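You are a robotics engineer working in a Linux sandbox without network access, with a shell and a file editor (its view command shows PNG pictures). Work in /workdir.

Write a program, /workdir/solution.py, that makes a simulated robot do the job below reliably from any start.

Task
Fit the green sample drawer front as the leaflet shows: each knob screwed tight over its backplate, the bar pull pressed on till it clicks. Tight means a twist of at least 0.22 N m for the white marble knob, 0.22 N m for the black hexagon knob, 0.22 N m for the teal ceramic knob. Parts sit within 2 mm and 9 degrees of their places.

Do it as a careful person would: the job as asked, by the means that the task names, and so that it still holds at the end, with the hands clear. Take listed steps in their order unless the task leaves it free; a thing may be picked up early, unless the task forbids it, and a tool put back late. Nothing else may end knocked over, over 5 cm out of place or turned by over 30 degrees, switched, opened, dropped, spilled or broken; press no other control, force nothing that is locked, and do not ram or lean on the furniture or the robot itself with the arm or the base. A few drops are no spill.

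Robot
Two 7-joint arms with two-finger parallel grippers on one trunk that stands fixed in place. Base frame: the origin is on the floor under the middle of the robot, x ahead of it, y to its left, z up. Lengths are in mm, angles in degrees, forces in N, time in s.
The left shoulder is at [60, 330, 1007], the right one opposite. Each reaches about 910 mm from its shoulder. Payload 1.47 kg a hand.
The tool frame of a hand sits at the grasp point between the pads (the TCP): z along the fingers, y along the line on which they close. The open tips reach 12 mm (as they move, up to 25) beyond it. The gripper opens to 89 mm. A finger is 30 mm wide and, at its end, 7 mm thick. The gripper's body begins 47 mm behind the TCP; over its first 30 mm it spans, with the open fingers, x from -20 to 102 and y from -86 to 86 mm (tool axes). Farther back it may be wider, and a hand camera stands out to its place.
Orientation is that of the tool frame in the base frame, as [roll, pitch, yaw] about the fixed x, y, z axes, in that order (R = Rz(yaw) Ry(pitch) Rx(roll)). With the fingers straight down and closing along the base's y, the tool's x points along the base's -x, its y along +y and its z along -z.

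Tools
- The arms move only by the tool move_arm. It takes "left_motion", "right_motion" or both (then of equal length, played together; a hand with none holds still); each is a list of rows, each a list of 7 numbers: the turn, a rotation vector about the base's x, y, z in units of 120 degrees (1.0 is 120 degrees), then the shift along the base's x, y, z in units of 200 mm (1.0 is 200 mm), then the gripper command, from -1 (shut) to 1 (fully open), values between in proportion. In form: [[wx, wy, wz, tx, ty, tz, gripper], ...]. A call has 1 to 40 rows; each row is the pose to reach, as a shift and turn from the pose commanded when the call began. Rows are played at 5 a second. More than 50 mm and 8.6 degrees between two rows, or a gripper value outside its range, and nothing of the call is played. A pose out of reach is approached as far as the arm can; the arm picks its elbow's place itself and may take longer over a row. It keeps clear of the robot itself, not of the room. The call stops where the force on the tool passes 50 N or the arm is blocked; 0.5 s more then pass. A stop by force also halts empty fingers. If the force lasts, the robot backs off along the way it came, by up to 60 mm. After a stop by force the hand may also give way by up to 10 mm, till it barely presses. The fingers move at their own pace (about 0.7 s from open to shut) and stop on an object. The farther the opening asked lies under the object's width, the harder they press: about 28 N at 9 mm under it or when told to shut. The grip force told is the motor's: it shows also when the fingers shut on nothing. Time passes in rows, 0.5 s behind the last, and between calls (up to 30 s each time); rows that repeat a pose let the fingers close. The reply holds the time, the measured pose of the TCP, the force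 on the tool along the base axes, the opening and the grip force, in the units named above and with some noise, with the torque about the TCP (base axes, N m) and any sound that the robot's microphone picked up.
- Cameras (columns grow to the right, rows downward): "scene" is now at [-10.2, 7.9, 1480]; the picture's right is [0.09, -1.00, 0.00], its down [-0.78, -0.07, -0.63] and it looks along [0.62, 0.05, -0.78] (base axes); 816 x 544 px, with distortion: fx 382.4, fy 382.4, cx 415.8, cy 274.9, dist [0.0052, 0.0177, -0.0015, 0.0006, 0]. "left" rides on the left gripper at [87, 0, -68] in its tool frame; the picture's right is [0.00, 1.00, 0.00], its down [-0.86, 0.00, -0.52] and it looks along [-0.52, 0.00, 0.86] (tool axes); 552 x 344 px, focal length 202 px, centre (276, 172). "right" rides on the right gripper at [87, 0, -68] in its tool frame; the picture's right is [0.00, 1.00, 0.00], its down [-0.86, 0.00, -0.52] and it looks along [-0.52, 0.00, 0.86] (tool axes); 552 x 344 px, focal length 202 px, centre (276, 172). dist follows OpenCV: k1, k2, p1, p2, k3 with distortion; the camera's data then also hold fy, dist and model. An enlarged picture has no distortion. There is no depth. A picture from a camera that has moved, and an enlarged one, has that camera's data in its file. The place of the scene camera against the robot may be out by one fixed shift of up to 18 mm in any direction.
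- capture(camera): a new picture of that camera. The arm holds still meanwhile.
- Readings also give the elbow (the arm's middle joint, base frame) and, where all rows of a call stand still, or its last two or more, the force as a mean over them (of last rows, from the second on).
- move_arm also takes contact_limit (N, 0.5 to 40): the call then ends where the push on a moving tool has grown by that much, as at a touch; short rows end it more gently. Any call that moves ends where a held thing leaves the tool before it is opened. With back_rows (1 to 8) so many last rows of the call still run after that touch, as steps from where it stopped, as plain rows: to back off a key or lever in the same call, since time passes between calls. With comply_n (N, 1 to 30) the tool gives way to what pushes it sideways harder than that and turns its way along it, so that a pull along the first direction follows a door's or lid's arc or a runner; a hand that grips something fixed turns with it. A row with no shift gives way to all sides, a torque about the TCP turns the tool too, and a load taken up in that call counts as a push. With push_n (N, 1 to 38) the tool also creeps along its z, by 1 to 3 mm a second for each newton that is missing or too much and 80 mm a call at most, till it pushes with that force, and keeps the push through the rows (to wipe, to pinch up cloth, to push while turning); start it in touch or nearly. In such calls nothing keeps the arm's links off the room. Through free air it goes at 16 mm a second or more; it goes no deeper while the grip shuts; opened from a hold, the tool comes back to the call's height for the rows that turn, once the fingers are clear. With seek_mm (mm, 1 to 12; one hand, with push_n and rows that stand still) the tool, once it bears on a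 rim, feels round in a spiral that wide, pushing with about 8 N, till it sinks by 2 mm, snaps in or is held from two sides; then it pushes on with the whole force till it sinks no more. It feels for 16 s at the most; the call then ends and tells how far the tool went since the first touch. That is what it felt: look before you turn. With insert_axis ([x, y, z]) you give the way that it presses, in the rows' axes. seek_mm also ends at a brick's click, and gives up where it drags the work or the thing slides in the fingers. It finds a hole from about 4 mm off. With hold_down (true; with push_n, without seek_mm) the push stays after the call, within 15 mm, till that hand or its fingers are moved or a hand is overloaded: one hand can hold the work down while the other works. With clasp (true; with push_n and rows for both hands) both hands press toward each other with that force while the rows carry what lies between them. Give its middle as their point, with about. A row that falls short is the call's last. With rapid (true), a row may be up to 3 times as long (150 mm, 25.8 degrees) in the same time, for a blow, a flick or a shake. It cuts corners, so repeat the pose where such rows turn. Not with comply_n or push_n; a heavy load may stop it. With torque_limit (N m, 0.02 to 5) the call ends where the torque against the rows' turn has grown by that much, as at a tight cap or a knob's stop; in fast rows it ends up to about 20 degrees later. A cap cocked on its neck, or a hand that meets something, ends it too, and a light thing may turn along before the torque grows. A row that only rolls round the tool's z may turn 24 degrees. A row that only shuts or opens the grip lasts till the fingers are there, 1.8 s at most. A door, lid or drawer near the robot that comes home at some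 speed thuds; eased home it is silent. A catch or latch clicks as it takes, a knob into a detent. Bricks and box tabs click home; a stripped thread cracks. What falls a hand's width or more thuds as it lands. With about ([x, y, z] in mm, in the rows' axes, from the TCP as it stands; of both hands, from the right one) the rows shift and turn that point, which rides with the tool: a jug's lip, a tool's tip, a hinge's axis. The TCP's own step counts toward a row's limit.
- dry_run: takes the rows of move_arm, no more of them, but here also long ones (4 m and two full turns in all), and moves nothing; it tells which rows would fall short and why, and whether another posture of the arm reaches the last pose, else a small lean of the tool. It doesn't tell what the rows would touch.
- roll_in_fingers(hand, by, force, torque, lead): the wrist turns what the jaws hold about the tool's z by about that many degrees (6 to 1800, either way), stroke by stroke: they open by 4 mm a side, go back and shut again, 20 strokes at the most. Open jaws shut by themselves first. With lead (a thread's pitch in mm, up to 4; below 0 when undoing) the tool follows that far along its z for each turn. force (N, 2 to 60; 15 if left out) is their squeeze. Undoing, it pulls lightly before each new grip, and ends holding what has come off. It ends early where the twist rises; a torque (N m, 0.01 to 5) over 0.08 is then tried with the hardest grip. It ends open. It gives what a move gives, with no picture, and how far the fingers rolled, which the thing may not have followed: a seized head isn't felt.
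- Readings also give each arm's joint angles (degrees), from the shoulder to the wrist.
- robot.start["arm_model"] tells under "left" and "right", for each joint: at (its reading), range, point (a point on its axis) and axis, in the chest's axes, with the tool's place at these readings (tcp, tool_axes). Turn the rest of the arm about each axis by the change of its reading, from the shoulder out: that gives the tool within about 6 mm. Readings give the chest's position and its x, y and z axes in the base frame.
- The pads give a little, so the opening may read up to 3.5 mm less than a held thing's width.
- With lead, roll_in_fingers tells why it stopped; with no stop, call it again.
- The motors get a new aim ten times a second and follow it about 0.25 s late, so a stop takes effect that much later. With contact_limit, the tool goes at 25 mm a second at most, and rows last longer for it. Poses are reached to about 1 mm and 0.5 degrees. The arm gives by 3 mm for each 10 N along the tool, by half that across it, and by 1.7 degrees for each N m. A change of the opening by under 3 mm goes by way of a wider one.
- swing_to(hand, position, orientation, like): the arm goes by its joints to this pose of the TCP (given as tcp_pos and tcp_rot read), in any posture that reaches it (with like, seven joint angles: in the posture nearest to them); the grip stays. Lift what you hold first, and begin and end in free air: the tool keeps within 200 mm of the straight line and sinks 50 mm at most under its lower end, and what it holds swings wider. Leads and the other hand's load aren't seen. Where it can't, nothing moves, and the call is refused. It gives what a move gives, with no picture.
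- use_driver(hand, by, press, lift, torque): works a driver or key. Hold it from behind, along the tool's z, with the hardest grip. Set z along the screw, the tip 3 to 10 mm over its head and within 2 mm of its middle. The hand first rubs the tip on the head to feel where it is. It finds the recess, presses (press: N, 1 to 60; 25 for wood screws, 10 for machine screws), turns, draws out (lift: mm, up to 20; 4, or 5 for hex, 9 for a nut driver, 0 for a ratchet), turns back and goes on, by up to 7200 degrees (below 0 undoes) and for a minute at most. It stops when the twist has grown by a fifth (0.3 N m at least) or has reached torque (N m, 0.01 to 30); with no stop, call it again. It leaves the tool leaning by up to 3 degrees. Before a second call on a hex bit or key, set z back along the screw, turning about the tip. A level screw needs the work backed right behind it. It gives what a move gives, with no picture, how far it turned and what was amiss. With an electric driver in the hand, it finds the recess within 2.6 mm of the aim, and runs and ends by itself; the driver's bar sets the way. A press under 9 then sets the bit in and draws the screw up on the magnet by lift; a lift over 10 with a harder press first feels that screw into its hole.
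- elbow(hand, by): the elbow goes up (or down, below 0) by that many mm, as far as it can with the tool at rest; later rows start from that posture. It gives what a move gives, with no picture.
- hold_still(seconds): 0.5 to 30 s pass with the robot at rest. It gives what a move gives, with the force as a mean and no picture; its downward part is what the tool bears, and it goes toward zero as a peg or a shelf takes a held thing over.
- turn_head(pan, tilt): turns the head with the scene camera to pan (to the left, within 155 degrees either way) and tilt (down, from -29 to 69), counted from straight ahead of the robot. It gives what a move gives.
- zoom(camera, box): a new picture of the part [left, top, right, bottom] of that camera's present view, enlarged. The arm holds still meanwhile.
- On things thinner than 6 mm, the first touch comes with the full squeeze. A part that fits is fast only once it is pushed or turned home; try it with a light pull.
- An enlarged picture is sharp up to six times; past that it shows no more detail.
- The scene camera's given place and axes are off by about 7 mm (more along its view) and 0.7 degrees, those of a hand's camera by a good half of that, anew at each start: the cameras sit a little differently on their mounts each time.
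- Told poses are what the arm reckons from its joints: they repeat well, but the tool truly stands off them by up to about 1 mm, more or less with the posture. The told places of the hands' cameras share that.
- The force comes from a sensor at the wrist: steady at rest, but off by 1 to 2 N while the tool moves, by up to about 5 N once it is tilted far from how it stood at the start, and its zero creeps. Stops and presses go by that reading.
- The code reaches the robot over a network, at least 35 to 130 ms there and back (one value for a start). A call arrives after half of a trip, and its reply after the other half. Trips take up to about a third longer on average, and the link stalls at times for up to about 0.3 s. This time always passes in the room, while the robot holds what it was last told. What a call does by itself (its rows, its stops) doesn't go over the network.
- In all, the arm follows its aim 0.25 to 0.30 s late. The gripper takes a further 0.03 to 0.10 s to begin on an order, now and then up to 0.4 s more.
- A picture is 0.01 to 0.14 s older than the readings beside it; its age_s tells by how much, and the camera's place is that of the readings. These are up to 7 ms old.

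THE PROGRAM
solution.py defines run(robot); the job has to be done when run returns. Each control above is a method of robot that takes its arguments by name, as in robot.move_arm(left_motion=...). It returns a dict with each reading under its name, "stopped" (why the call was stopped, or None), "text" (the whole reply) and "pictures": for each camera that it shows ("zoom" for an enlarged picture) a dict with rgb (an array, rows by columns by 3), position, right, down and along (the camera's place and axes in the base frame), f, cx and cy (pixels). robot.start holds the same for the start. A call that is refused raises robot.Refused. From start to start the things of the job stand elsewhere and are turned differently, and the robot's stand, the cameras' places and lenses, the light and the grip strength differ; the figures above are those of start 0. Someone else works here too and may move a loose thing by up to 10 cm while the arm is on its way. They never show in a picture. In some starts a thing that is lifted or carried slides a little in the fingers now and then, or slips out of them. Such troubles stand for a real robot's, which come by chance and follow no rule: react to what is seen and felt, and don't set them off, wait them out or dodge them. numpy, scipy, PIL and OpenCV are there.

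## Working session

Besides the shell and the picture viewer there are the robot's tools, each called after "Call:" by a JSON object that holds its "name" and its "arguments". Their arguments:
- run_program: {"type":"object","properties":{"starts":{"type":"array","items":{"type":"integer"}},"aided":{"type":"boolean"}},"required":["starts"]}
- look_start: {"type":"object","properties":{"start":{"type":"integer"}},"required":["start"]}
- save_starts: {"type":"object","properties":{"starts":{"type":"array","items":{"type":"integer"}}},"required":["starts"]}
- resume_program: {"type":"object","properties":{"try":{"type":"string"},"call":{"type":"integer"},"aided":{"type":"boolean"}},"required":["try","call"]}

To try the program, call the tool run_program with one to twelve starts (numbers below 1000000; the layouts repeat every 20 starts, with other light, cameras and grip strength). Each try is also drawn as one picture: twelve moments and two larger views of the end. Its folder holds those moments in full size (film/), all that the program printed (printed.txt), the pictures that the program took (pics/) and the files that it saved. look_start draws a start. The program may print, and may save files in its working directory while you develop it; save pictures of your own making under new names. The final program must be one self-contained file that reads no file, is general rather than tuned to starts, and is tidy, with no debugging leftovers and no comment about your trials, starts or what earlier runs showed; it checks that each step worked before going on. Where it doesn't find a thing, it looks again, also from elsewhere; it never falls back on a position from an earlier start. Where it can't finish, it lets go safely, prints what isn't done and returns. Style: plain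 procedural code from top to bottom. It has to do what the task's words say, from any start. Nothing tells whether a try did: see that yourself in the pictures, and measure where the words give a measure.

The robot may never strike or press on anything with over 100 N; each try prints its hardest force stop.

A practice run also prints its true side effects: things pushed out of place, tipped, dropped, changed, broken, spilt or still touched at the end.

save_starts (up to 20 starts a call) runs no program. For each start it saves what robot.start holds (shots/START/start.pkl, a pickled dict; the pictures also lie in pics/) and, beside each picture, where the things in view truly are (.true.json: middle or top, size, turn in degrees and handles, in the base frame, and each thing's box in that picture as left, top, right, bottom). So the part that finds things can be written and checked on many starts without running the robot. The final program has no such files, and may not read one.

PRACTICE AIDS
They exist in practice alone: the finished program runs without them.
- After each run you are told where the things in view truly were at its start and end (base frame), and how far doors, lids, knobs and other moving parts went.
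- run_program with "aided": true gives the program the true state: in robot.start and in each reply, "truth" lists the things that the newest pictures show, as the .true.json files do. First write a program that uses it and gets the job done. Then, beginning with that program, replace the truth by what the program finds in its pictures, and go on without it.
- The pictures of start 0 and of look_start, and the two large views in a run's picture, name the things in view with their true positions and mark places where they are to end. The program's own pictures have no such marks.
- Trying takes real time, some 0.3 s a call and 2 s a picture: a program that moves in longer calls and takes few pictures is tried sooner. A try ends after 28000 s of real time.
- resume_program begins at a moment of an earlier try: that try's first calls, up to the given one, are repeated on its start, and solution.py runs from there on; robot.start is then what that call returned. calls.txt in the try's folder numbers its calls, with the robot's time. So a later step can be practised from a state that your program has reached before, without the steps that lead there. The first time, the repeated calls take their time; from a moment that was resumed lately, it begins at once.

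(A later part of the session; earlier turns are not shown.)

```bash
cd /workdir; cat src/b_vision.py
```

```text
# ---------------------------------------------------------------- pictures

# Share of red, share of blue, their spread, the range of brightness, where the table's is 1, and
# how far a paler highlight counts.
MATERIALS = {
    'brass': (0.445, 0.185, 0.045, 0.15, 1.6, 0.7),
    'copper': (0.525, 0.18, 0.05, 0.12, 1.5, 0.7),
    'nickel': (0.34, 0.325, 0.04, 0.2, 1.6, 0),
    'white': (0.345, 0.323, 0.035, 0.36, 1.7, 0),
    'black': (0.355, 0.305, 0.05, 0.0, 0.36, 0),
    'teal': (0.22, 0.37, 0.09, 0.05, 1.2, 0),
    'wood': (0.42, 0.235, 0.055, 0.4, 1.3, 0),
}
FAINT, CLEAR = 0.28, 0.5                # scores of a match that is worth a closer look, and of a sure one


def table_colour(picture):
    """The colour that the grey table has in a wide picture of this camera."""
    rows, columns = picture['rgb'].shape[:2]
    pixels = picture['rgb'][rows // 5:-rows // 5:2, columns // 8:-columns // 8:2].reshape(-1, 3).astype(float)
    light = pixels.mean(1)
    grey = (np.ptp(pixels, axis=1) < 0.3 * light) & (light > np.percentile(light, 40))
    return np.median(pixels[grey] if grey.any() else pixels, axis=0)


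def make_view(picture, white, mount=np.eye(4)):
    """A colour-balanced picture with its camera's pose; mount corrects the told pose."""
    pose = shift(*picture['position'])
    axes = np.array([picture['right'], picture['down'], picture['along']], float).T
    pose[:3, :3] = Rotation.from_matrix(axes).as_matrix()
    return dict(pose=pose @ mount, f=picture['f'], centre=np.array([picture['cx'], picture['cy']]) - 0.5,
                image=(picture['rgb'] / white).astype(np.float32),
                covered=np.zeros(picture['rgb'].shape[:2], np.uint8))


def project(view, points):
    local = (np.asarray(points, float) - view['pose'][:3, 3]) @ view['pose'][:3, :3]
    return view['f'] * local[..., :2] / np.maximum(local[..., 2:], 1) + view['centre']


def on_level(view, pixels, z):
    """Where the rays of these pixels meet the height z."""
    flat = (np.asarray(pixels, float) - view['centre']) / view['f']
    rays = np.concatenate([flat, np.ones_like(flat[..., :1])], -1) @ view['pose'][:3, :3].T
    eye = view['pose'][:3, 3]
    return eye + rays * (z - eye[2]) / np.minimum(rays[..., 2:], -1e-3)


def in_picture(view, pixels, margin=3):
    return ((pixels > margin) & (pixels < np.array(view['image'].shape[1::-1]) - 1 - margin)).all(-1)


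def cover(view, corners):
    """A copy of the view in which no part is sought where this convex solid shows."""
    hull = cv2.convexHull(project(view, corners).clip(-5000, 5000).astype(np.int32))
    return dict(view, covered=cv2.fillConvexPoly(view['covered'].copy(), hull, 1))


def sample(image, pixels):
    """The values of an image at a two-dimensional array of pixel positions."""
    pixels = pixels.astype(np.float32)
    return cv2.remap(image, pixels[..., 0], pixels[..., 1], cv2.INTER_LINEAR, borderMode=cv2.BORDER_REPLICATE)


def blur(image, sigma):
    return cv2.GaussianBlur(image, (0, 0), sigma)


def likeness(image, material):
    """How much each pixel looks like the material, from 0 to 1."""
    red, blue, spread, dark, bright, gloss = MATERIALS[material]
    light = image.mean(-1)
    reds, blues = ((image[..., channel] + 0.01) / (3 * light + 0.03) for channel in (0, 2))
    hue = 0
    for weight, wash in [(1, 0)] + [(gloss, np.clip(light - 0.55, 0, 0.8))] * (gloss > 0):
        gap = np.hypot(reds - red - wash * (1 / 3 - red), blues - blue - wash * (1 / 3 - blue))
        hue = np.maximum(hue, weight * np.exp(-0.5 * (gap / spread) ** 4))
    return hue * np.clip(1 + (light - dark) / 0.1, 0, 1) * np.clip(1 + (bright - light) / 0.15, 0, 1)


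def edge_tensor(image, sigma):
    """The products xx, xy and yy of the colour gradients. Hue counts for more than shade."""
    light = image.mean(2, keepdims=True)
    features = blur(np.dstack([np.log(light + 0.15), 2.5 * (image - light) / (light + 0.25)]), sigma)
    dx, dy = (cv2.Sobel(features, cv2.CV_32F, *order, scale=1 / 8) for order in ((1, 0), (0, 1)))
    return np.dstack([(dx * dx).sum(2), (dx * dy).sum(2), (dy * dy).sum(2)])


def across(view, points, tangents):
    """The pixels of points on edges, and the unit normals of the edges in the picture."""
    pixels = project(view, points)
    normals = (project(view, points + 0.1 * tangents) - pixels)[:, ::-1] * (1, -1)
    return pixels, normals / (np.linalg.norm(normals, axis=1, keepdims=True) + 1e-9)


def along_loop(loop, step):
    """Evenly spaced points on a closed line, with their directions."""
    sides = np.roll(loop, -1, 0) - loop
    lengths = np.linalg.norm(sides, axis=1) + 1e-9
    ends = np.cumsum(lengths)
    places = np.arange(step / 2, ends[-1], step)
    k = np.searchsorted(ends, places)
    directions = sides[k] / lengths[k, None]
    return loop[k] + directions * (places - ends[k] + lengths[k])[:, None], directions


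# ---------------------------------------------------------------- the drawer front and the cameras

def patches(mask):
    """The convex outlines of the patches in a mask, largest first."""
    mask = cv2.morphologyEx(mask.astype(np.uint8), cv2.MORPH_CLOSE, np.ones((7, 7), np.uint8))
    contours = cv2.findContours(mask, cv2.RETR_EXTERNAL, cv2.CHAIN_APPROX_SIMPLE)[0]
    return [cv2.convexHull(c)[:, 0] for c in sorted(contours, key=cv2.contourArea, reverse=True)[:12]]


def green_patches(view):
    image = blur(view['image'], 1.2)
    return patches((image[..., 1] > 1.13 * image[..., 0]) & (image.mean(2) < 0.45))


def rectangle(view, patch, z):
    """The rectangle round a patch at the height z: its pose, with y along it, and its half sizes."""
    centre, sizes, yaw = cv2.minAreaRect(on_level(view, patch, z)[:, :2].astype(np.float32))
    return shift(*centre, z) @ turn(z=wrap(yaw + 90 * (sizes[0] > sizes[1]), 180)), np.sort(sizes) / 2


def guess_front(view):
    """A rough pose of the drawer front from its green patch, whose size tells the distance."""
    eye = view['pose'][:3, 3]
    for patch in green_patches(view)[:3]:
        pose, (short, long) = rectangle(view, patch, eye[2] - 1000)
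        if 1.5 * short < long < 2.4 * short and 125 < long < 450:
            return shift(*(pose[:3, 3] - eye) * (FRONT[1] / long - 1)) @ pose
    return None


def find_rack(views, front):
    """The pose of the wooden rack's foot, or None."""
    table = front[2, 3] - FRONT_HEIGHT
    for view in views:
        view = cover(view, apply(front, np.vstack(FRONT_TOPS) * (1.05, 1.03, 1)))
        for patch in patches((likeness(blur(view['image'], 1.2), 'wood') > 0.5) & (view['covered'] == 0))[:4]:
            pose, sizes = rectangle(view, patch, table + 4)
            if abs(sizes - RACK).max() < 8:
                return shift(z=-4) @ pose
    return None


def find_leaflet(views, front):
    """The pose of the leaflet's foot, from the two dark pictures at its lower edge, or None."""
    table = front[2, 3] - FRONT_HEIGHT
    for view in views:
        moments = [cv2.moments(patch) for patch in green_patches(view)]
        spots = [(m['m10'] / m['m00'], m['m01'] / m['m00']) for m in moments if 2500 < m['m00'] < 20000]
        for pair in itertools.permutations(spots, 2):
            right, left = (on_level(view, spot, table + z) for spot, z in zip(pair, LEAFLET_PICTURES[:, 2]))
            printed = LEAFLET_PICTURES[1] - LEAFLET_PICTURES[0]
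            yaw = np.degrees(np.arctan2(*(left - right)[1::-1]) - np.arctan2(*printed[1::-1]))
            if abs(np.linalg.norm(left - right) - np.linalg.norm(printed)) < 12 and abs(wrap(yaw)) < 70:
                return shift(*(left + right) / 2) @ turn(z=yaw) @ shift(*-LEAFLET_PICTURES.mean(0))
    return None


def gold_ridges(view):
    image = view['image']
    gold = image[..., 0] - 0.5 * image[..., 2]
    return np.maximum(blur(gold, 0.9) - blur(gold, 2.5), 0) * (blur(image[..., 1] - image[..., 0], 4) > 0.02)


def border_points():
    corners = np.array([(1, 1, 0), (-1, 1, 0), (-1, -1, 0), (1, -1, 0)]) * np.append(BORDER, 0)
    return along_loop(corners, 5.0)


def snap_front(views, front):
    """The shift of the drawer front, up to 40 mm, that lays its border best on these views."""
    shifts = block(*[np.arange(-40, 41, 4.0)] * 3)
    points, scores = apply(front, border_points()[0][::2]) + shifts[:, None], 0
    for view in views:
        pixels = project(view, points)
        ridges = blur(np.minimum(gold_ridges(view), 0.06), 2)
        scores += (sample(ridges, pixels) * in_picture(view, pixels)).sum(1)
    return shift(*shifts[scores.argmax()]) @ front


def fit_border(views, front, front_play, mount_play, reaches=(14, 8, 4, 2, 2)):
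    """Fits the front's pose and the camera's mount to the gold border in these views.

    The plays tell how far each may be off: x, y, z and yaw; three shifts and three turns.
    Returns both, or None if the border isn't there."""
    points, tangents = border_points()
    plays = np.array([*front_play, *mount_play], float)
    ridges = [gold_ridges(view) for view in views]

    def unpack(values):
        mount = shift(*values[4:7]) @ turn(*values[7:])
        return (shift(*values[:3]) @ front @ turn(z=values[3]), mount,
                [dict(view, pose=view['pose'] @ mount) for view in views])

    def misses(scaled):
        pose, _, corrected = unpack(scaled * plays)
        gaps = np.concatenate([((project(view, apply(pose, points[good])) - found) * normals).sum(1)
                               for view, (good, found, normals) in zip(corrected, matches)])
        return np.r_[gaps / (1 + (gaps / 0.5) ** 2) ** 0.25, 0.5 * scaled]

    scaled = np.zeros(10)
    for reach in reaches:
        pose, _, corrected = unpack(scaled * plays)
        steps = np.linspace(-reach, reach, 20 * reach + 1)
        matches = []
        for view, ridge in zip(corrected, ridges):
            pixels, normals = across(view, apply(pose, points), tangents @ pose[:3, :3].T)
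            values = sample(ridge, pixels[:, None] + steps[:, None] * normals[:, None])
            best = ndimage.gaussian_filter1d(values, 5).argmax(1)
            good = (values.max(1) > 0.025) & (abs(steps[best]) < reach) & in_picture(view, pixels, 5)
            matches.append((good, (pixels + steps[best, None] * normals)[good], normals[good]))
        fit = least_squares(misses, scaled, max_nfev=30)
        scaled = fit.x
    if (abs(fit.fun) < 0.55).sum() < 50 * len(views):
        return None
    return unpack(scaled * plays)[:2]


# ---------------------------------------------------------------- finding parts

def outline(part, pose, eye, step):
    """Points on the edges of a part that show from the eye, and their directions."""
    eye = apply(inverse(pose), eye)
    basis = np.linalg.svd(eye[None])[2]
    loops = []
    for k, (_, corners) in enumerate(part['solids']):
        rays = (corners - eye) @ basis.T
        hull = cv2.convexHull((rays[:, 1:] / rays[:, :1]).astype(np.float32), returnPoints=False)
        points, directions = along_loop(corners[hull[:, 0]], step)
        shown = np.ones(len(points), bool)
        for faces in part['faces'][:k] + part['faces'][k + 1:]:
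            slopes = (eye - points) @ faces[:, :3].T + 1e-9
            meets = (0.15 - points @ faces[:, :3].T - faces[:, 3]) / slopes
            shown &= np.where(slopes < 0, meets, 0).max(1).clip(0) > np.where(slopes > 0, meets, 1).min(1)
        loops.append((points[shown], directions[shown]))
    loops += [along_loop(line, step) for line in (part['lines'] if eye[2] > 0 else part['lines'][:1])]
    points, directions = (np.vstack(column) for column in zip(*loops))
    return apply(pose, points), directions @ pose[:3, :3].T


def paint(part, pose, eye, to_pixels, shape):
    """A mask for each material of a part as it shows from the eye."""
    canvas = np.zeros(shape, np.uint8)
    materials = sorted({material for material, _ in part['solids']})
    solids = [(material, apply(pose, corners)) for material, corners in part['solids']]
    for material, corners in sorted(solids, key=lambda solid: -np.linalg.norm(solid[1].mean(0) - eye)):
        hull = cv2.convexHull(to_pixels(corners).round().astype(np.int32))
        cv2.fillConvexPoly(canvas, hull, materials.index(material) + 1)
    return {material: canvas == k + 1 for k, material in enumerate(materials)}


def middle(part, pose):
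    return apply(pose, (0, 0, part['height'] / 2))


def resting(part, attitude, x, y, level):
    """The pose of a part in this attitude whose middle is over (x, y) and which lies on the level."""
    centre = middle(part, attitude)
    return shift(x - centre[0], y - centre[1], level - apply(attitude, part['corners'])[:, 2].min()) @ attitude


def attitudes(part, tilts, leans=(0,)):
    """The ways in which a part can lie at these tilts and leans, in steps fine enough for a search."""
    found = []
    for tilt, lean in itertools.product(tilts, leans):
        step = (6 if part['radius'] > 30 else 15) * (2 if lean else 1)
        yaws = range(0, 360 if tilt % 180 else part['period'] or 1, step)
        found += [turn(z=side) @ turn(y=lean) @ turn(z=yaw - side) @ turn(y=tilt)
                  for yaw in yaws for side in range(0, 360 if lean else 1, 45)]
    return found


def match_tile(view, part, ways, x, y, level, half):
    """For each attitude, the best place of a part within a square on one level, with its score."""
    cell = 1.25
    eye = view['pose'][:3, 3]
    z = level + min(part['height'] / 2, 14)
    body = int((part['radius'] + part['height'] * 0.6 + 4) / cell)
    span = int(half / cell) + 1
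    grid = np.arange(-body - span, body + span + 1) * cell
    pixels = project(view, np.dstack([*np.meshgrid(x + grid, y + grid), np.full((len(grid),) * 2, z)]))
    inside = in_picture(view, pixels) & (sample(view['covered'], pixels) == 0)
    if not inside[body:-body, body:-body].any():
        return []
    image = sample(blur(view['image'], max(0.3, 0.4 * cell * view['f'] / np.linalg.norm(eye - (x, y, z)))), pixels)
    xx, xy, yy = blur(edge_tensor(image, 0.5), 0.7).transpose(2, 0, 1)
    edges = np.dstack([xx - yy, 2 * xy]) * (inside / (xx + yy + 0.035 ** 2))[..., None]
    materials = sorted({material for material, _ in part['solids']})
    layers = np.dstack([edges] + [likeness(image, m) * inside for m in materials]).astype(np.float32)
    evidence = blur(layers[..., 2:].max(2), 3) * blur(np.hypot(layers[..., 0], layers[..., 1]), 6)
    if evidence[body:-body, body:-body].max() < 0.04:
        return []

    def to_cells(points):
        return ((eye + (points - eye) * (z - eye[2]) / (points[:, 2:] - eye[2]))[:, :2] - (x, y)) / cell + body

    found = []
    for attitude in ways:
        pose = resting(part, attitude, x, y, level)
        points, directions = outline(part, pose, eye, 1.5)
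        cells = to_cells(points)
        angles = 2 * np.arctan2(*(to_cells(points + directions) - cells).T[::-1])
        columns, rows = cells.round().astype(int).clip(0, 2 * body).T
        template = np.zeros((2 * body + 1, 2 * body + 1, layers.shape[2]), np.float32)
        np.add.at(template[..., :2], (rows, columns), -np.c_[np.cos(angles), np.sin(angles)] / len(points))
        masks = np.dstack(list(paint(part, pose, eye, to_cells, template.shape[:2]).values()))
        template[..., 2:] = masks / masks.sum()
        _, score, _, (column, row) = cv2.minMaxLoc(cv2.matchTemplate(layers, template, cv2.TM_CCORR))
        found.append((score, shift((column - span) * cell, (row - span) * cell) @ pose))
    return found


def refine(view, part, pose, play, axes=np.eye(3)):
    """Fits a part's outline to the edges in a picture. Returns a score from 0 to 1 and the pose.

    play tells how far the given pose may be off: three shifts and three turns in the given axes."""
    if 'edges' not in view:
        view['edges'] = edge_tensor(view['image'], 1.0)
    eye, start, centre = view['pose'][:3, 3], pose, middle(part, pose)
    scale = view['f'] / max((centre - eye) @ view['pose'][:3, 2], 20)
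    values = np.zeros(6)
    for reach in (4.0, 3.0, 2.2, 1.5, 1.0, 0.8, 0.8, 0.8):
        points, directions = outline(part, pose, eye, 1.0)
        pixels, normals = across(view, points, directions)
        steps = np.linspace(-1, 1, 41) * max(reach * scale, 1.5)
        xx, xy, yy = sample(view['edges'], pixels[:, None] + steps[:, None] * normals[:, None]).transpose(2, 0, 1)
        nx, ny = normals.T[:, :, None]
        strength = np.sqrt(np.maximum(2 * (xx * nx * nx + 2 * xy * nx * ny + yy * ny * ny) - 1.3 * (xx + yy), 0))
        peaks = (strength[:, 1:-1] >= strength[:, :-2]) & (strength[:, 1:-1] > strength[:, 2:])
        clarity = strength[:, 1:-1] / (strength[:, 1:-1] + 0.025) * peaks
        best = (clarity * np.exp(-(steps[1:-1] / steps[-1]) ** 2)).argmax(1)
        shown = in_picture(view, pixels)
        weights = clarity[np.arange(len(best)), best] * shown
        pulls = np.stack([((project(view, points + e) - pixels) * normals).sum(1) for e in np.eye(3)], 1)
        jacobian = np.c_[pulls @ axes, np.radians(np.cross(points - middle(part, pose), pulls) @ axes)] * play
        gaps = steps[best + 1] + jacobian @ values
        for _ in range(4):
            near = 1 / (1 + ((gaps - jacobian @ values) / (0.35 * steps[-1])) ** 2)
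            weighted = jacobian.T * weights ** 2 * near / (0.35 * steps[-1]) ** 2 / 4
            values = np.linalg.solve(weighted @ jacobian + np.eye(6), weighted @ gaps)
        offset = values * play
        pose = shift(*(centre + axes @ offset[:3])) @ turn(*axes @ offset[3:]) @ shift(*-centre) @ start
    close = np.exp(-((gaps - jacobian @ values) / max(0.8 * scale, 1.3)) ** 2)
    score = (np.clip((weights - 0.15) / 0.4, 0, 1) * close).mean()
    masks = paint(part, pose, eye, lambda corners: project(view, corners), view['image'].shape[:2])
    area = sum(mask.sum() for mask in masks.values()) + 1
    for material, mask in masks.items():
        if mask.any():
            score *= min(1, 0.02 + 1.25 * likeness(view['image'][mask], material).mean()) ** np.sqrt(mask.sum() / area)
    return score, pose


def trust(pose):
    """In doubt, a part is taken to be upright."""
    return 1 if tilt_of(pose) < 45 else 0.87


def best_of(matches):
    return max(matches, key=lambda match: match[0], default=(0.0, None))


def search(view, part, ways, spots):
    """The best match of a part in one of these attitudes and squares (x, y, level, half size):
    its score and pose."""
    found = sorted((match for spot in spots for match in match_tile(view, part, ways, *spot)),
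                   key=lambda match: -match[0])
    tried = []
    for score, pose in found:
        if len(tried) < 8 and score > 0.75 and all(not alike(part, pose, other, 4, 20) for _, other in tried):
            flat = abs(pose[2, 2]) > 0.99
            tried.append(refine(view, part, pose, (5, 5, 0.5, 0.7, 0.7, 10) if flat else (5, 5, 2, 12, 12, 12)))
    return best_of((score * trust(pose), pose) for score, pose in tried)


def offsets(part, pose, other):
    """How far a part's two poses lie apart: the shift of its foot, the tilt and the turn."""
    between = inverse(other) @ pose
    return between[:3, 3], tilt_of(between), wrap(yaw_of(between), part['period']) if part['period'] else 0.0


def alike(part, pose, other, distance, angle):
    gap, tilt, yaw = offsets(part, pose, other)
    return np.linalg.norm(gap) < distance and tilt < angle and abs(yaw) < angle
```

```bash
cd /workdir; cat src/c_robot.py
```

```text
# ---------------------------------------------------------------- the robot

# A hand's pose is kept here with its z toward the wrist and its x toward the camera, so that an
# unturned pose has the fingers straight down.
FLIP = turn(x=180)
SIDES = {'left': 1, 'right': -1}
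SHOULDER = np.array([60.0, 330.0, 1007.0])
WRIST, REACH = 245.0, 722.5             # the wrist behind the grasp point, and its reach from the shoulder
FULL_OPENING = 89.0
PARKED = np.array([340.0, 430.0, 1120.0])
MEETING_X = 490.0                       # where the hands pass a part
WORK_AREA = np.array([190.0, 400.0])    # half sizes round the drawer front; no part is dragged out of it
LOOK_HEIGHT, STAND_OFF = 55.0, 80.0
STRIPS = (0, 380, -380)                 # of the table, from the middle of the drawer front
MOST_TRIES = 30                         # for each part


class Unfinished(Exception):
    """The job cannot go on."""


def call(job, control, **arguments):
    reply = getattr(job['robot'], control)(**arguments)
    job['readings'].update(reply)
    return reply


def hand_pose(job, hand):
    pose = shift(*job['readings'][hand + '_tcp_pos'])
    pose[:3, :3] = Rotation.from_euler('xyz', job['readings'][hand + '_tcp_rot'], degrees=True).as_matrix()
    return pose @ FLIP


def tip_length(opening):
    """How far the fingertips reach past the grasp point."""
    return np.interp(opening, (0, 15, 25, 35, 45, 55, 70, 89), (24.8, 25.2, 25, 24.4, 23.5, 22.1, 18.6, 12))


def open_width(width):
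    return min(width + (14 if width > 38 else 18), FULL_OPENING)


def bearing(hand, pose):
    return np.degrees(np.arctan2(pose[1, 3] - SIDES[hand] * SHOULDER[1], pose[0, 3] - SHOULDER[0]))


def turn_vector(pose):
    return Rotation.from_matrix(pose[:3, :3]).as_rotvec(degrees=True)


def way(hand, start, end, step, turn_step=6.0):
    """Poses on the straight way between two; the hand turns through the side away from the shoulder."""
    ends = []
    for pose in (start, end):
        yaw = bearing(hand, pose) + wrap(yaw_of(pose) - bearing(hand, pose))
        ends.append(np.r_[pose[:3, 3], yaw, turn_vector(turn(z=-yaw) @ pose)])
    change = ends[1] - ends[0]
    count = int(max(np.linalg.norm(change[:3]) / step, np.linalg.norm(change[3:]) / turn_step)) + 1
    return [shift(*v[:3]) @ turn(z=v[3]) @ turn(*v[4:]) for v in np.linspace(*ends, count + 1)[1:]]


def rows_for(job, hand, poses):
    start = hand_pose(job, hand)
    grip = job['opening'][hand] / FULL_OPENING * 2 - 1
    rows = [[*turn_vector(pose @ inverse(start)) / 120, *(pose - start)[:3, 3] / 200, grip] for pose in poses]
    return {hand + '_motion': np.array(rows).tolist()}


def move(job, hand, target, step=40.0, **options):
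    """Moves a hand straight to a pose. Returns why it was stopped, or None."""
    poses = way(hand, hand_pose(job, hand), target, step)
    for chunk in np.array_split(poses, (len(poses) - 1) // 24 + 1):
        between = inverse(hand_pose(job, hand)) @ chunk[0]
        if np.linalg.norm(between[:3, 3]) > 48 or np.linalg.norm(turn_vector(between)) > 8.4:
            return 'the arm has fallen behind'
        stopped = call(job, 'move_arm', **rows_for(job, hand, chunk), **options)['stopped']
        if stopped:
            return stopped
    return None


def stand(job, hand, rows, **options):
    return call(job, 'move_arm', **rows_for(job, hand, [hand_pose(job, hand)] * rows), **options)


def set_fingers(job, hand, opening):
    job['opening'][hand] = opening
    if abs(job['readings'][hand + '_opening'] - opening) > 1.5:
        stand(job, hand, 3)


def rise(job, hand, by):
    return move(job, hand, shift(z=by) @ hand_pose(job, hand), 15)


def strain(hand, pose):
    """How awkward a pose is for an arm; infinite where it is out of the question."""
    shoulder = SHOULDER * (1, SIDES[hand], 1)
    distance = np.linalg.norm(apply(pose, (0, 0, WRIST)) - shoulder)
    yaw = wrap(yaw_of(pose) - bearing(hand, pose))
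    pitch, roll = np.degrees([np.arctan2(-pose[2, 0], pose[2, 2]), np.arcsin(np.clip(pose[2, 1], -1, 1))])
    if not (280 < distance < REACH and abs(yaw) < 160 and -71 < pitch < 37 and abs(roll) < 32):
        return np.inf
    return (pitch / 15) ** 2 + (roll / 8) ** 2 + (yaw / 70) ** 2 + (max(distance - 660, 0) / 30) ** 2


def can_follow(job, hand, stations):
    """Whether the arm can go through these poses from where it is."""
    stations = [hand_pose(job, hand)] + stations
    poses = [pose for leg in zip(stations, stations[1:]) for pose in way(hand, *leg, 300, 45)]
    return 'fall short' not in job['robot'].dry_run(**rows_for(job, hand, poses))['text']


def swing_home(job, hand):
    """Takes an arm by its joints to its parking place, in a posture that suits work on the table."""
    goal = dict(hand=hand, position=(PARKED * (1, SIDES[hand], 1)).tolist(), orientation=[180.0, 0.0, 0.0])
    try:
        call(job, 'swing_to', like=[-20, -20, 0, 110, 0, 90, -20], **goal)
    except job['robot'].Refused:
        call(job, 'swing_to', **goal)
    job['postures'][hand] = np.array(job['readings'][hand + '_joint angles'])


def park(job, hand):
    """Takes a hand out of the way, and unwinds its arm if that has got into an odd posture."""
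    place = shift(*PARKED * (1, SIDES[hand], 1))
    if np.linalg.norm((hand_pose(job, hand) - place)[:3, 3]) > 30:
        rise(job, hand, max(0, job['table'] + 150 - hand_pose(job, hand)[2, 3]))
        travel(job, hand, place)
        if abs(job['readings'][hand + '_joint angles'] - job['postures'][hand]).max() > 60:
            swing_home(job, hand)


def other_hand(hand):
    return 'left' if hand == 'right' else 'right'


def use_hand(job, hand):
    park(job, other_hand(hand))


# ---------------------------------------------------------------- keeping clear of things

MAP_CORNER, MAP_CELL, MAP_SHAPE = np.array([100.0, -900.0]), 1.0, (1800, 1100)


def leaflet_slice(job, height, margin):
    """The corners of the leaflet and its stand at one height."""
    near = height * np.tan(np.radians(LEAFLET_LEAN)) - margin
    side = LEAFLET_HALF_WIDTH + margin
    return apply(job['leaflet'], block((near, LEAFLET_DEPTH), (-side, side), (height,)))


def relief(job, margin, *without):
    """A map of how high things stand on the table, each widened by the margin."""
    solids = [apply(job['front']['scene'], top) for top in FRONT_TOPS]
    solids += [apply(pose, corners) for name, pose in job['poses'].items() if name not in without
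               for _, corners in PARTS[name]['solids']]
    if job['rack'] is not None:
        solids += [apply(job['rack'], top) for top in RACK_TOPS]
    if job['leaflet'] is not None:
        solids += [leaflet_slice(job, height, 8) for height in np.arange(5, LEAFLET_HEIGHT + 10, 8)]
    heights = np.full(MAP_SHAPE, job['table'], np.float32)
    for corners in sorted(solids, key=lambda corners: corners[:, 2].max()):
        cells = ((corners[:, :2] - MAP_CORNER) / MAP_CELL).round().astype(np.int32)
        cv2.fillConvexPoly(heights, cv2.convexHull(cells), corners[:, 2].max())
    size = 2 * int(margin / MAP_CELL) + 1
    return cv2.dilate(heights, cv2.getStructuringElement(cv2.MORPH_ELLIPSE, (size, size)))


def height_at(heights, points):
    cells = ((points[..., :2] - MAP_CORNER) / MAP_CELL).round().astype(int).clip(0, np.array(MAP_SHAPE[::-1]) - 1)
    return heights[cells[..., 1], cells[..., 0]]


def clearance(heights, pose, points):
    points = apply(pose, points)
    return (points[:, 2] - height_at(heights, points)).min()


def filled(xs, ys, zs, step):
    return block(*[np.linspace(low, high, int((high - low) / step) + 2) for low, high in (xs, ys, zs)])


@functools.lru_cache(None)
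def hand_shape(narrow, wide):
    """Points that fill a hand whose fingers move between two openings."""
    tip = -tip_length(narrow)
    half = np.vstack([filled((-15, 15), (narrow / 2, wide / 2 + 7), (tip, tip + 17), 6),
                      filled((-15, 15), (narrow / 2, wide / 2 + 16), (tip + 17, tip + 47), 10),
                      filled((-20, 20), (0, wide / 2 + 42), (tip + 47, 77), 16),
                      filled((20, 104), (0, 28), (47, 120), 20),
                      filled((-50, 50), (0, 50), (85, 300), 30)])
    return np.vstack([half, half * (1, -1, 1)])


@functools.lru_cache(None)
def part_shape(name):
    """The corners of a part, and points on the lines between some of them."""
    corners = [c[::max(1, len(c) // 25)] for _, c in PARTS[name]['solids']]
    between = [a + (a[::-1] - a) * share for a in corners for share in np.arange(0.1, 0.55, 0.1)]
    return np.vstack([PARTS[name]['corners'], *between])


def travel(job, hand, target):
    """Takes a hand to a pose over all that is in the way. A load is carried low and slowly."""
    name, held = job['held'].get(hand, (None, None))
    opening = round(job['readings'][hand + '_opening'])
    shape = hand_shape(opening, opening)
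    if name:
        shape = np.vstack([shape, apply(held, part_shape(name))])
    heights = np.maximum(relief(job, 10, name), job['table'] + TALLEST_PART)
    start = hand_pose(job, hand)
    safe = max(pose[2, 3] - clearance(heights, pose, shape) for pose in [start] + way(hand, start, target, 8))
    safe += 7 if name else 15
    for station in [shift(z=max(0, safe - pose[2, 3])) @ pose for pose in (start, target)] + [target]:
        if np.abs(station - hand_pose(job, hand)).max() > 1.0 or station is target:
            stopped = move(job, hand, station, 18 if name else 40)
            if stopped or (name and not holds(job, hand)):
                return False
    return np.linalg.norm((hand_pose(job, hand) - target)[:3, 3]) < 4


def holds(job, hand):
    return job['readings'][hand + '_opening'] > 8


# ---------------------------------------------------------------- looking

def take_view(job, camera):
    """A wide picture of a camera. The first one also tells its colour cast and where it sits."""
    picture = call(job, 'capture', camera=camera)['pictures'][camera]
    if camera not in job['cameras']:
        view = make_view(picture, 1.0)
        carrier = hand_pose(job, camera) if camera in SIDES else np.eye(4)
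        job['cameras'][camera] = dict(view, pose=inverse(carrier) @ view['pose'], mount=np.eye(4),
                                      white=table_colour(picture))
    return make_view(picture, job['cameras'][camera]['white'], job['cameras'][camera]['mount'])


def zoom_view(job, camera, point, half):
    """An enlarged picture that shows at least this much to all sides of a point."""
    lens = job['cameras'][camera]
    carrier = hand_pose(job, camera) if camera in SIDES else np.eye(4)
    wide = dict(lens, pose=carrier @ lens['pose'] @ lens['mount'])
    size = np.array(lens['image'].shape[1::-1], float)
    depth = max(apply(inverse(wide['pose']), point)[2], 30)
    reach = size * np.clip(half * lens['f'] / depth / size[1], 1 / 12, 0.49)
    centre = np.clip(project(wide, point), reach, size - reach)
    picture = call(job, 'zoom', camera=camera, box=[*map(float, centre - reach), *map(float, centre + reach)])
    return make_view(picture['pictures']['zoom'], lens['white'], lens['mount'])


def find_front(job):
    """Finds the drawer front with the head, which then stays as it is. Returns a close view of it."""
    for pan, tilt in ((0, 48), (25, 52), (-25, 52), (0, 62), (0, 35)):
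        call(job, 'turn_head', pan=pan, tilt=tilt)
        job['cameras'].pop('scene', None)
        front = guess_front(take_view(job, 'scene'))
        if front is not None:
            view = zoom_view(job, 'scene', front[:3, 3], 220)
            fit = fit_border([view], snap_front([view], front), (20, 20, 20, 5), [1e-3] * 6)
            if fit:
                job['front']['scene'], job['table'] = fit[0], fit[0][2, 3] - FRONT_HEIGHT
                job['leaflet'] = find_leaflet(table_views(job), fit[0])
                return view
    raise Unfinished('the drawer front was not found')


def feel_front(job, hand, front):
    """The height of the drawer front's face, by a light touch of the shut fingertips."""
    spot = front @ shift(-35, SIDES[hand] * STUD_Y, tip_length(0))
    set_fingers(job, hand, 0)
    travel(job, hand, shift(z=30) @ spot)
    touched = move(job, hand, shift(z=-25) @ spot, 2.5, contact_limit=3)
    rise(job, hand, 4)
    touched = touched and move(job, hand, shift(z=-8) @ hand_pose(job, hand), 0.6, contact_limit=2)
    height = hand_pose(job, hand)[2, 3] - tip_length(0)
    rise(job, hand, 50)
    return height if touched else None


def calibrate_hand(job, hand):
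    """Finds how a hand's camera is mounted and where that arm has the drawer front."""
    use_hand(job, hand)
    side, front = SIDES[hand], job['front']['scene']
    for height in (115, 145):
        views = []
        set_fingers(job, hand, FULL_OPENING)
        for x, y, z, yaw in ((-60, 30, 0, 0), (-60, 30, 0, -100), (-30, 150, -15, -90),
                             (-30, 150, -15, 0), (-90, 150, -30, 60), (-90, 30, -30, 60)):
            travel(job, hand, front @ shift(x, side * y, height + z) @ turn(z=side * yaw))
            views.append(take_view(job, hand))
        mount_play = (5, 5, 5, 0.7, 0.7, 0.7)
        fit = fit_border(views, snap_front(views, front), (20, 20, 40, 3), mount_play)
        face = fit and feel_front(job, hand, fit[0])
        fit = face and fit_border(views, shift(z=face - fit[0][2, 3]) @ fit[0], (20, 20, 1e-3, 3), mount_play)
        if fit:
            job['front'][hand], job['cameras'][hand]['mount'] = fit
            return
    raise Unfinished(f'the {hand} hand could not make out the drawer front')


def calibrate_head(job, view, front):
    """Corrects the scene camera's place so that it has the drawer front where a hand found it."""
    correction = front @ inverse(job['front']['scene'])
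    mount = inverse(view['pose']) @ correction @ view['pose']
    fit = fit_border([dict(view, pose=view['pose'] @ mount)], front, [1e-3] * 4, (10, 10, 10, 0.7, 0.7, 0.7))
    job['cameras']['scene']['mount'] = mount @ fit[1] if fit else mount
    job['front']['scene'], job['table'] = front, front[2, 3] - FRONT_HEIGHT
    if job['leaflet'] is not None:
        job['leaflet'] = correction @ job['leaflet']


def follow_front(job, hand):
    """Looks with a hand over the drawer front whether that has shifted; it has some play in its jig."""
    front = job['front'][hand]
    fit = fit_border([take_view(job, hand)], front, (0.4, 0.4, 1e-3, 0.1), [1e-3] * 6, (6, 3, 2))
    if fit and np.linalg.norm((fit[0] - front)[:3, 3]) > 1:
        job['front'] = {camera: fit[0] @ inverse(front) @ pose for camera, pose in job['front'].items()}


def table_views(job, x=40):
    """Three views of the head across the table: its middle, its left and its right."""
    return [zoom_view(job, 'scene', apply(job['front']['scene'], (x, y, 0)), 240) for y in STRIPS]


def heights_near(job, heights, point, half):
    """The heights in a square round a point, as far as a part may come to lie on them."""
    found = height_at(heights, point + filled((-half, half), (-half, half), (0, 0), 3))
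    return np.where(found < job['table'] + FRONT_HEIGHT + 7, found, job['table'])


def settle(heights, part, pose, eye):
    """Slides a part along the line of sight until it lies on what is under its middle."""
    sight = middle(part, pose) - eye
    for drop in np.arange(-FRONT_HEIGHT - 2, FRONT_HEIGHT + 2):
        moved = shift(*sight * drop / -sight[2]) @ pose
        if apply(moved, part['corners'])[:, 2].min() < height_at(heights, middle(part, moved)) + 0.5:
            return moved
    return pose


def without_leaflet(job, view):
    """A view in which the leaflet's pictures aren't taken for parts."""
    if job['leaflet'] is None:
        return view
    side = LEAFLET_HALF_WIDTH + 3
    return cover(view, apply(job['leaflet'] @ turn(y=LEAFLET_LEAN), block((0,), (-side, side), (45, 300))))


def scan(job, view, name, tilts, centres, half):
    """The best match of a part in squares around these points, but not at places that have misled twice."""
    part, heights, misleading = PARTS[name], relief(job, 4, *PARTS), job['misleading'][name]
    view = without_leaflet(job, view)
    for place, other in itertools.combinations(misleading, 2):
        if np.linalg.norm(place - other) < 25:
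            view = cover(view, place + block(*[(-15, 15)] * 3))
    spots = [(*centre[:2], heights_near(job, heights, centre, half).mean(), half) for centre in centres]
    score, pose = search(view, part, attitudes(part, tilts), spots)
    return score, settle(heights, part, pose, view['pose'][:3, 3]) if score else None


def still_to_fit(job):
    return [name for name in PARTS if name not in job['fitted']]


def survey(job):
    """Looks over the table with the head and notes roughly where each loose part lies."""
    for hand in SIDES:
        park(job, hand)
    front, views = job['front']['scene'], functools.lru_cache(None)(functools.partial(table_views, job))
    for thing, pose in (('leaflet', find_leaflet(views(40), front)), ('rack', find_rack(views(40), front))):
        job[thing] = job[thing] if pose is None else pose
    far, near = ([apply(front, block(xs, (y - 95, y + 95), (0,))) for y in STRIPS] for xs in ((-100, 90, 280), (-280,)))
    for name in still_to_fit(job):
        part, last = PARTS[name], job['poses'].pop(name, None)
        rounds = [(40, part['rests'][:1], far, 95), (40, part['rests'][1:], far, 95), (-230, part['rests'], near, 95)]
        if last is not None:
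            tilts = part['rests'][:1] if part['kind'] == 'plate' else part['rests']
            rounds.insert(0, (40, tilts, [[middle(part, last)]] * 3, 40))
        best = (FAINT, None)
        for x, tilts, strips, half in rounds:
            for view, strip in zip(views(x), strips):
                best = best_of([best, scan(job, view, name, tilts, strip, half)])
            if best[0] > CLEAR:
                break
        if best[1] is not None:
            job['poses'][name] = best[1]


def sweep(job, name):
    """Looks for a part from above with the hands' cameras, all over the table."""
    front, heights, best = job['front']['scene'], relief(job, 20), (FAINT, None)
    for hand, y, x in itertools.product(SIDES, (90, 290, 490), (-200, -20, 160)):
        aim = front @ shift(x, SIDES[hand] * y)
        stations = [aim @ turn(z=yaw) @ turn(y=-lean) @ shift(0, 0, 130) for yaw in (0, -50, 50) for lean in (25, 40)]
        stations = [station for station in stations if strain(hand, station) < np.inf
                    and clearance(heights, station, hand_shape(FULL_OPENING, FULL_OPENING)) > 20]
        if stations and best[0] < CLEAR:
            use_hand(job, hand)
            set_fingers(job, hand, FULL_OPENING)
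            travel(job, hand, stations[0])
            centres = apply(aim, block((-110, 0, 110), (-110, 0, 110), (0,)))
            best = best_of([best, scan(job, take_view(job, hand), name, PARTS[name]['rests'], centres, 56)])
    if best[1] is not None:
        job['poses'][name] = best[1]


def locate(job, name):
    """Looks for a part with the head, then with the hands, then once more where it was given up."""
    for look in (survey, functools.partial(sweep, name=name), survey):
        look(job)
        if name in job['poses']:
            return
        if look is not survey:
            job['misleading'][name] = []
    raise Unfinished(f'the {name} is nowhere to be seen')


def setbacks_near(job, pose):
    """How often something has gone wrong with a hand close to this pose."""
    return sum(np.linalg.norm((pose - other)[:3, 3]) < 30 and np.linalg.norm(turn_vector(pose @ inverse(other))) < 35
               for other in job['setbacks'])


def steadiness(heights, name, pose):
    """How well a part could lie in a pose: 1 if it is borne on all sides of its middle, sinks into
    nothing and, on level ground, has one of the tilts at which it rests."""
    part, points = PARTS[name], apply(pose, part_shape(name))
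    ground = height_at(heights, points)
    gaps = points[:, 2] - ground
    sides = (points - middle(part, pose)) @ lathe([(1, 0)], 12).T > -3
    faults = [(max(gaps[side].min() for side in sides.T), (2.5, 8), 0.55),
              (-gaps.min(), (2, 5), 0.88),
              (heights.min() - points[:, 2].min(), (3, 8), 0.7),
              (abs(tilt_of(pose) - np.array(part['rests'])).min() * (np.ptp(ground) < 1), (2, 7), 0.8)]
    return np.prod([np.interp(fault, span, (1, least)) for fault, span, least in faults])


def measure(job, view, name):
    """The score and the pose of a part near its noted place, however it lies there."""
    part, expected, heights = PARTS[name], job['poses'][name], relief(job, 1, name)
    centre, view = middle(part, expected), without_leaflet(job, view)
    levels, counts = np.unique(heights_near(job, heights, centre, 45), return_counts=True)
    spots = [(*centre[:2], level, 30) for level in levels[counts > 0.03 * counts.sum()]]
    matches = []
    for leans in ((0,), part['leans']):
        found = [match for match in [search(view, part, attitudes(part, part['rests'], leans), spots)] if match[0]]
        for start in [expected] + [pose for _, pose in found]:
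            score, pose = refine(view, part, start, (5, 5, 6, 15, 15, 15))
            found.append((0.97 * score * trust(pose), pose))
        matches += [(score * steadiness(heights, name, pose), pose) for score, pose in found]
        if best_of(matches)[0] > (0.85 if part['kind'] == 'plate' else 0.65):
            break
    return best_of(matches)


def look_at(job, hands, name):
    """Measures a part from close by with the camera of one of these hands. Returns that hand, or
    None if the part isn't where it was thought to be."""
    part, heights, stations = PARTS[name], relief(job, 10), []
    centre = middle(part, job['poses'][name])
    for hand, yaw, lean, back, up in itertools.product(
            hands, range(-120, 121, 30), (0, 15, 30, 45), (0, 35), (75, 115)):
        station = shift(*centre) @ turn(z=yaw) @ turn(y=-lean) @ shift(-back, 0, up + 0.3 * part['radius'])
        if clearance(heights, station, hand_shape(FULL_OPENING, FULL_OPENING)) > 15:
            end_on = abs(station[:3, 0] @ job['poses'][name][:3, 1]) * (part['kind'] == 'bar')
            cost = strain(hand, station) + back / 30 + up / 20 + 2 * end_on ** 2 + 4 * setbacks_near(job, station)
            stations.append((cost, (hand, station)))
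    cost, choice = cheapest(stations)
    if cost < np.inf:
        hand, station = choice
        use_hand(job, hand)
        set_fingers(job, hand, FULL_OPENING)
        travel(job, hand, station)
        score, pose = measure(job, zoom_view(job, hand, centre, part['radius'] + 30), name)
        if score > CLEAR:
            job['poses'][name] = pose
            return hand
        job['setbacks'].append(station)
    job['misleading'][name].append(centre)
    return None


def look_in_hand(job, hand):
    """Measures how the part has shifted and turned between the fingers, if it can be made out."""
    name, held = job['held'][hand]
    part, tool = PARTS[name], hand_pose(job, hand)
    view = zoom_view(job, hand, middle(part, tool @ held), part['radius'] + 8)
    best = (0.9 * CLEAR, tool @ held)
    for x, z in ((0, 0), (0, -4), (-5, 0), (5, 0), (0, -8)):
        best = best_of([best, refine(view, part, tool @ shift(x, 0, z) @ held, (3, 0.4, 2, 1.5, 4, 1.5), tool[:3, :3])])
        if best[0] > 0.75:
            break
    seen = inverse(tool) @ best[1]
    job['held'][hand] = name, shift(y=(middle(part, held) - middle(part, seen))[1]) @ seen
```

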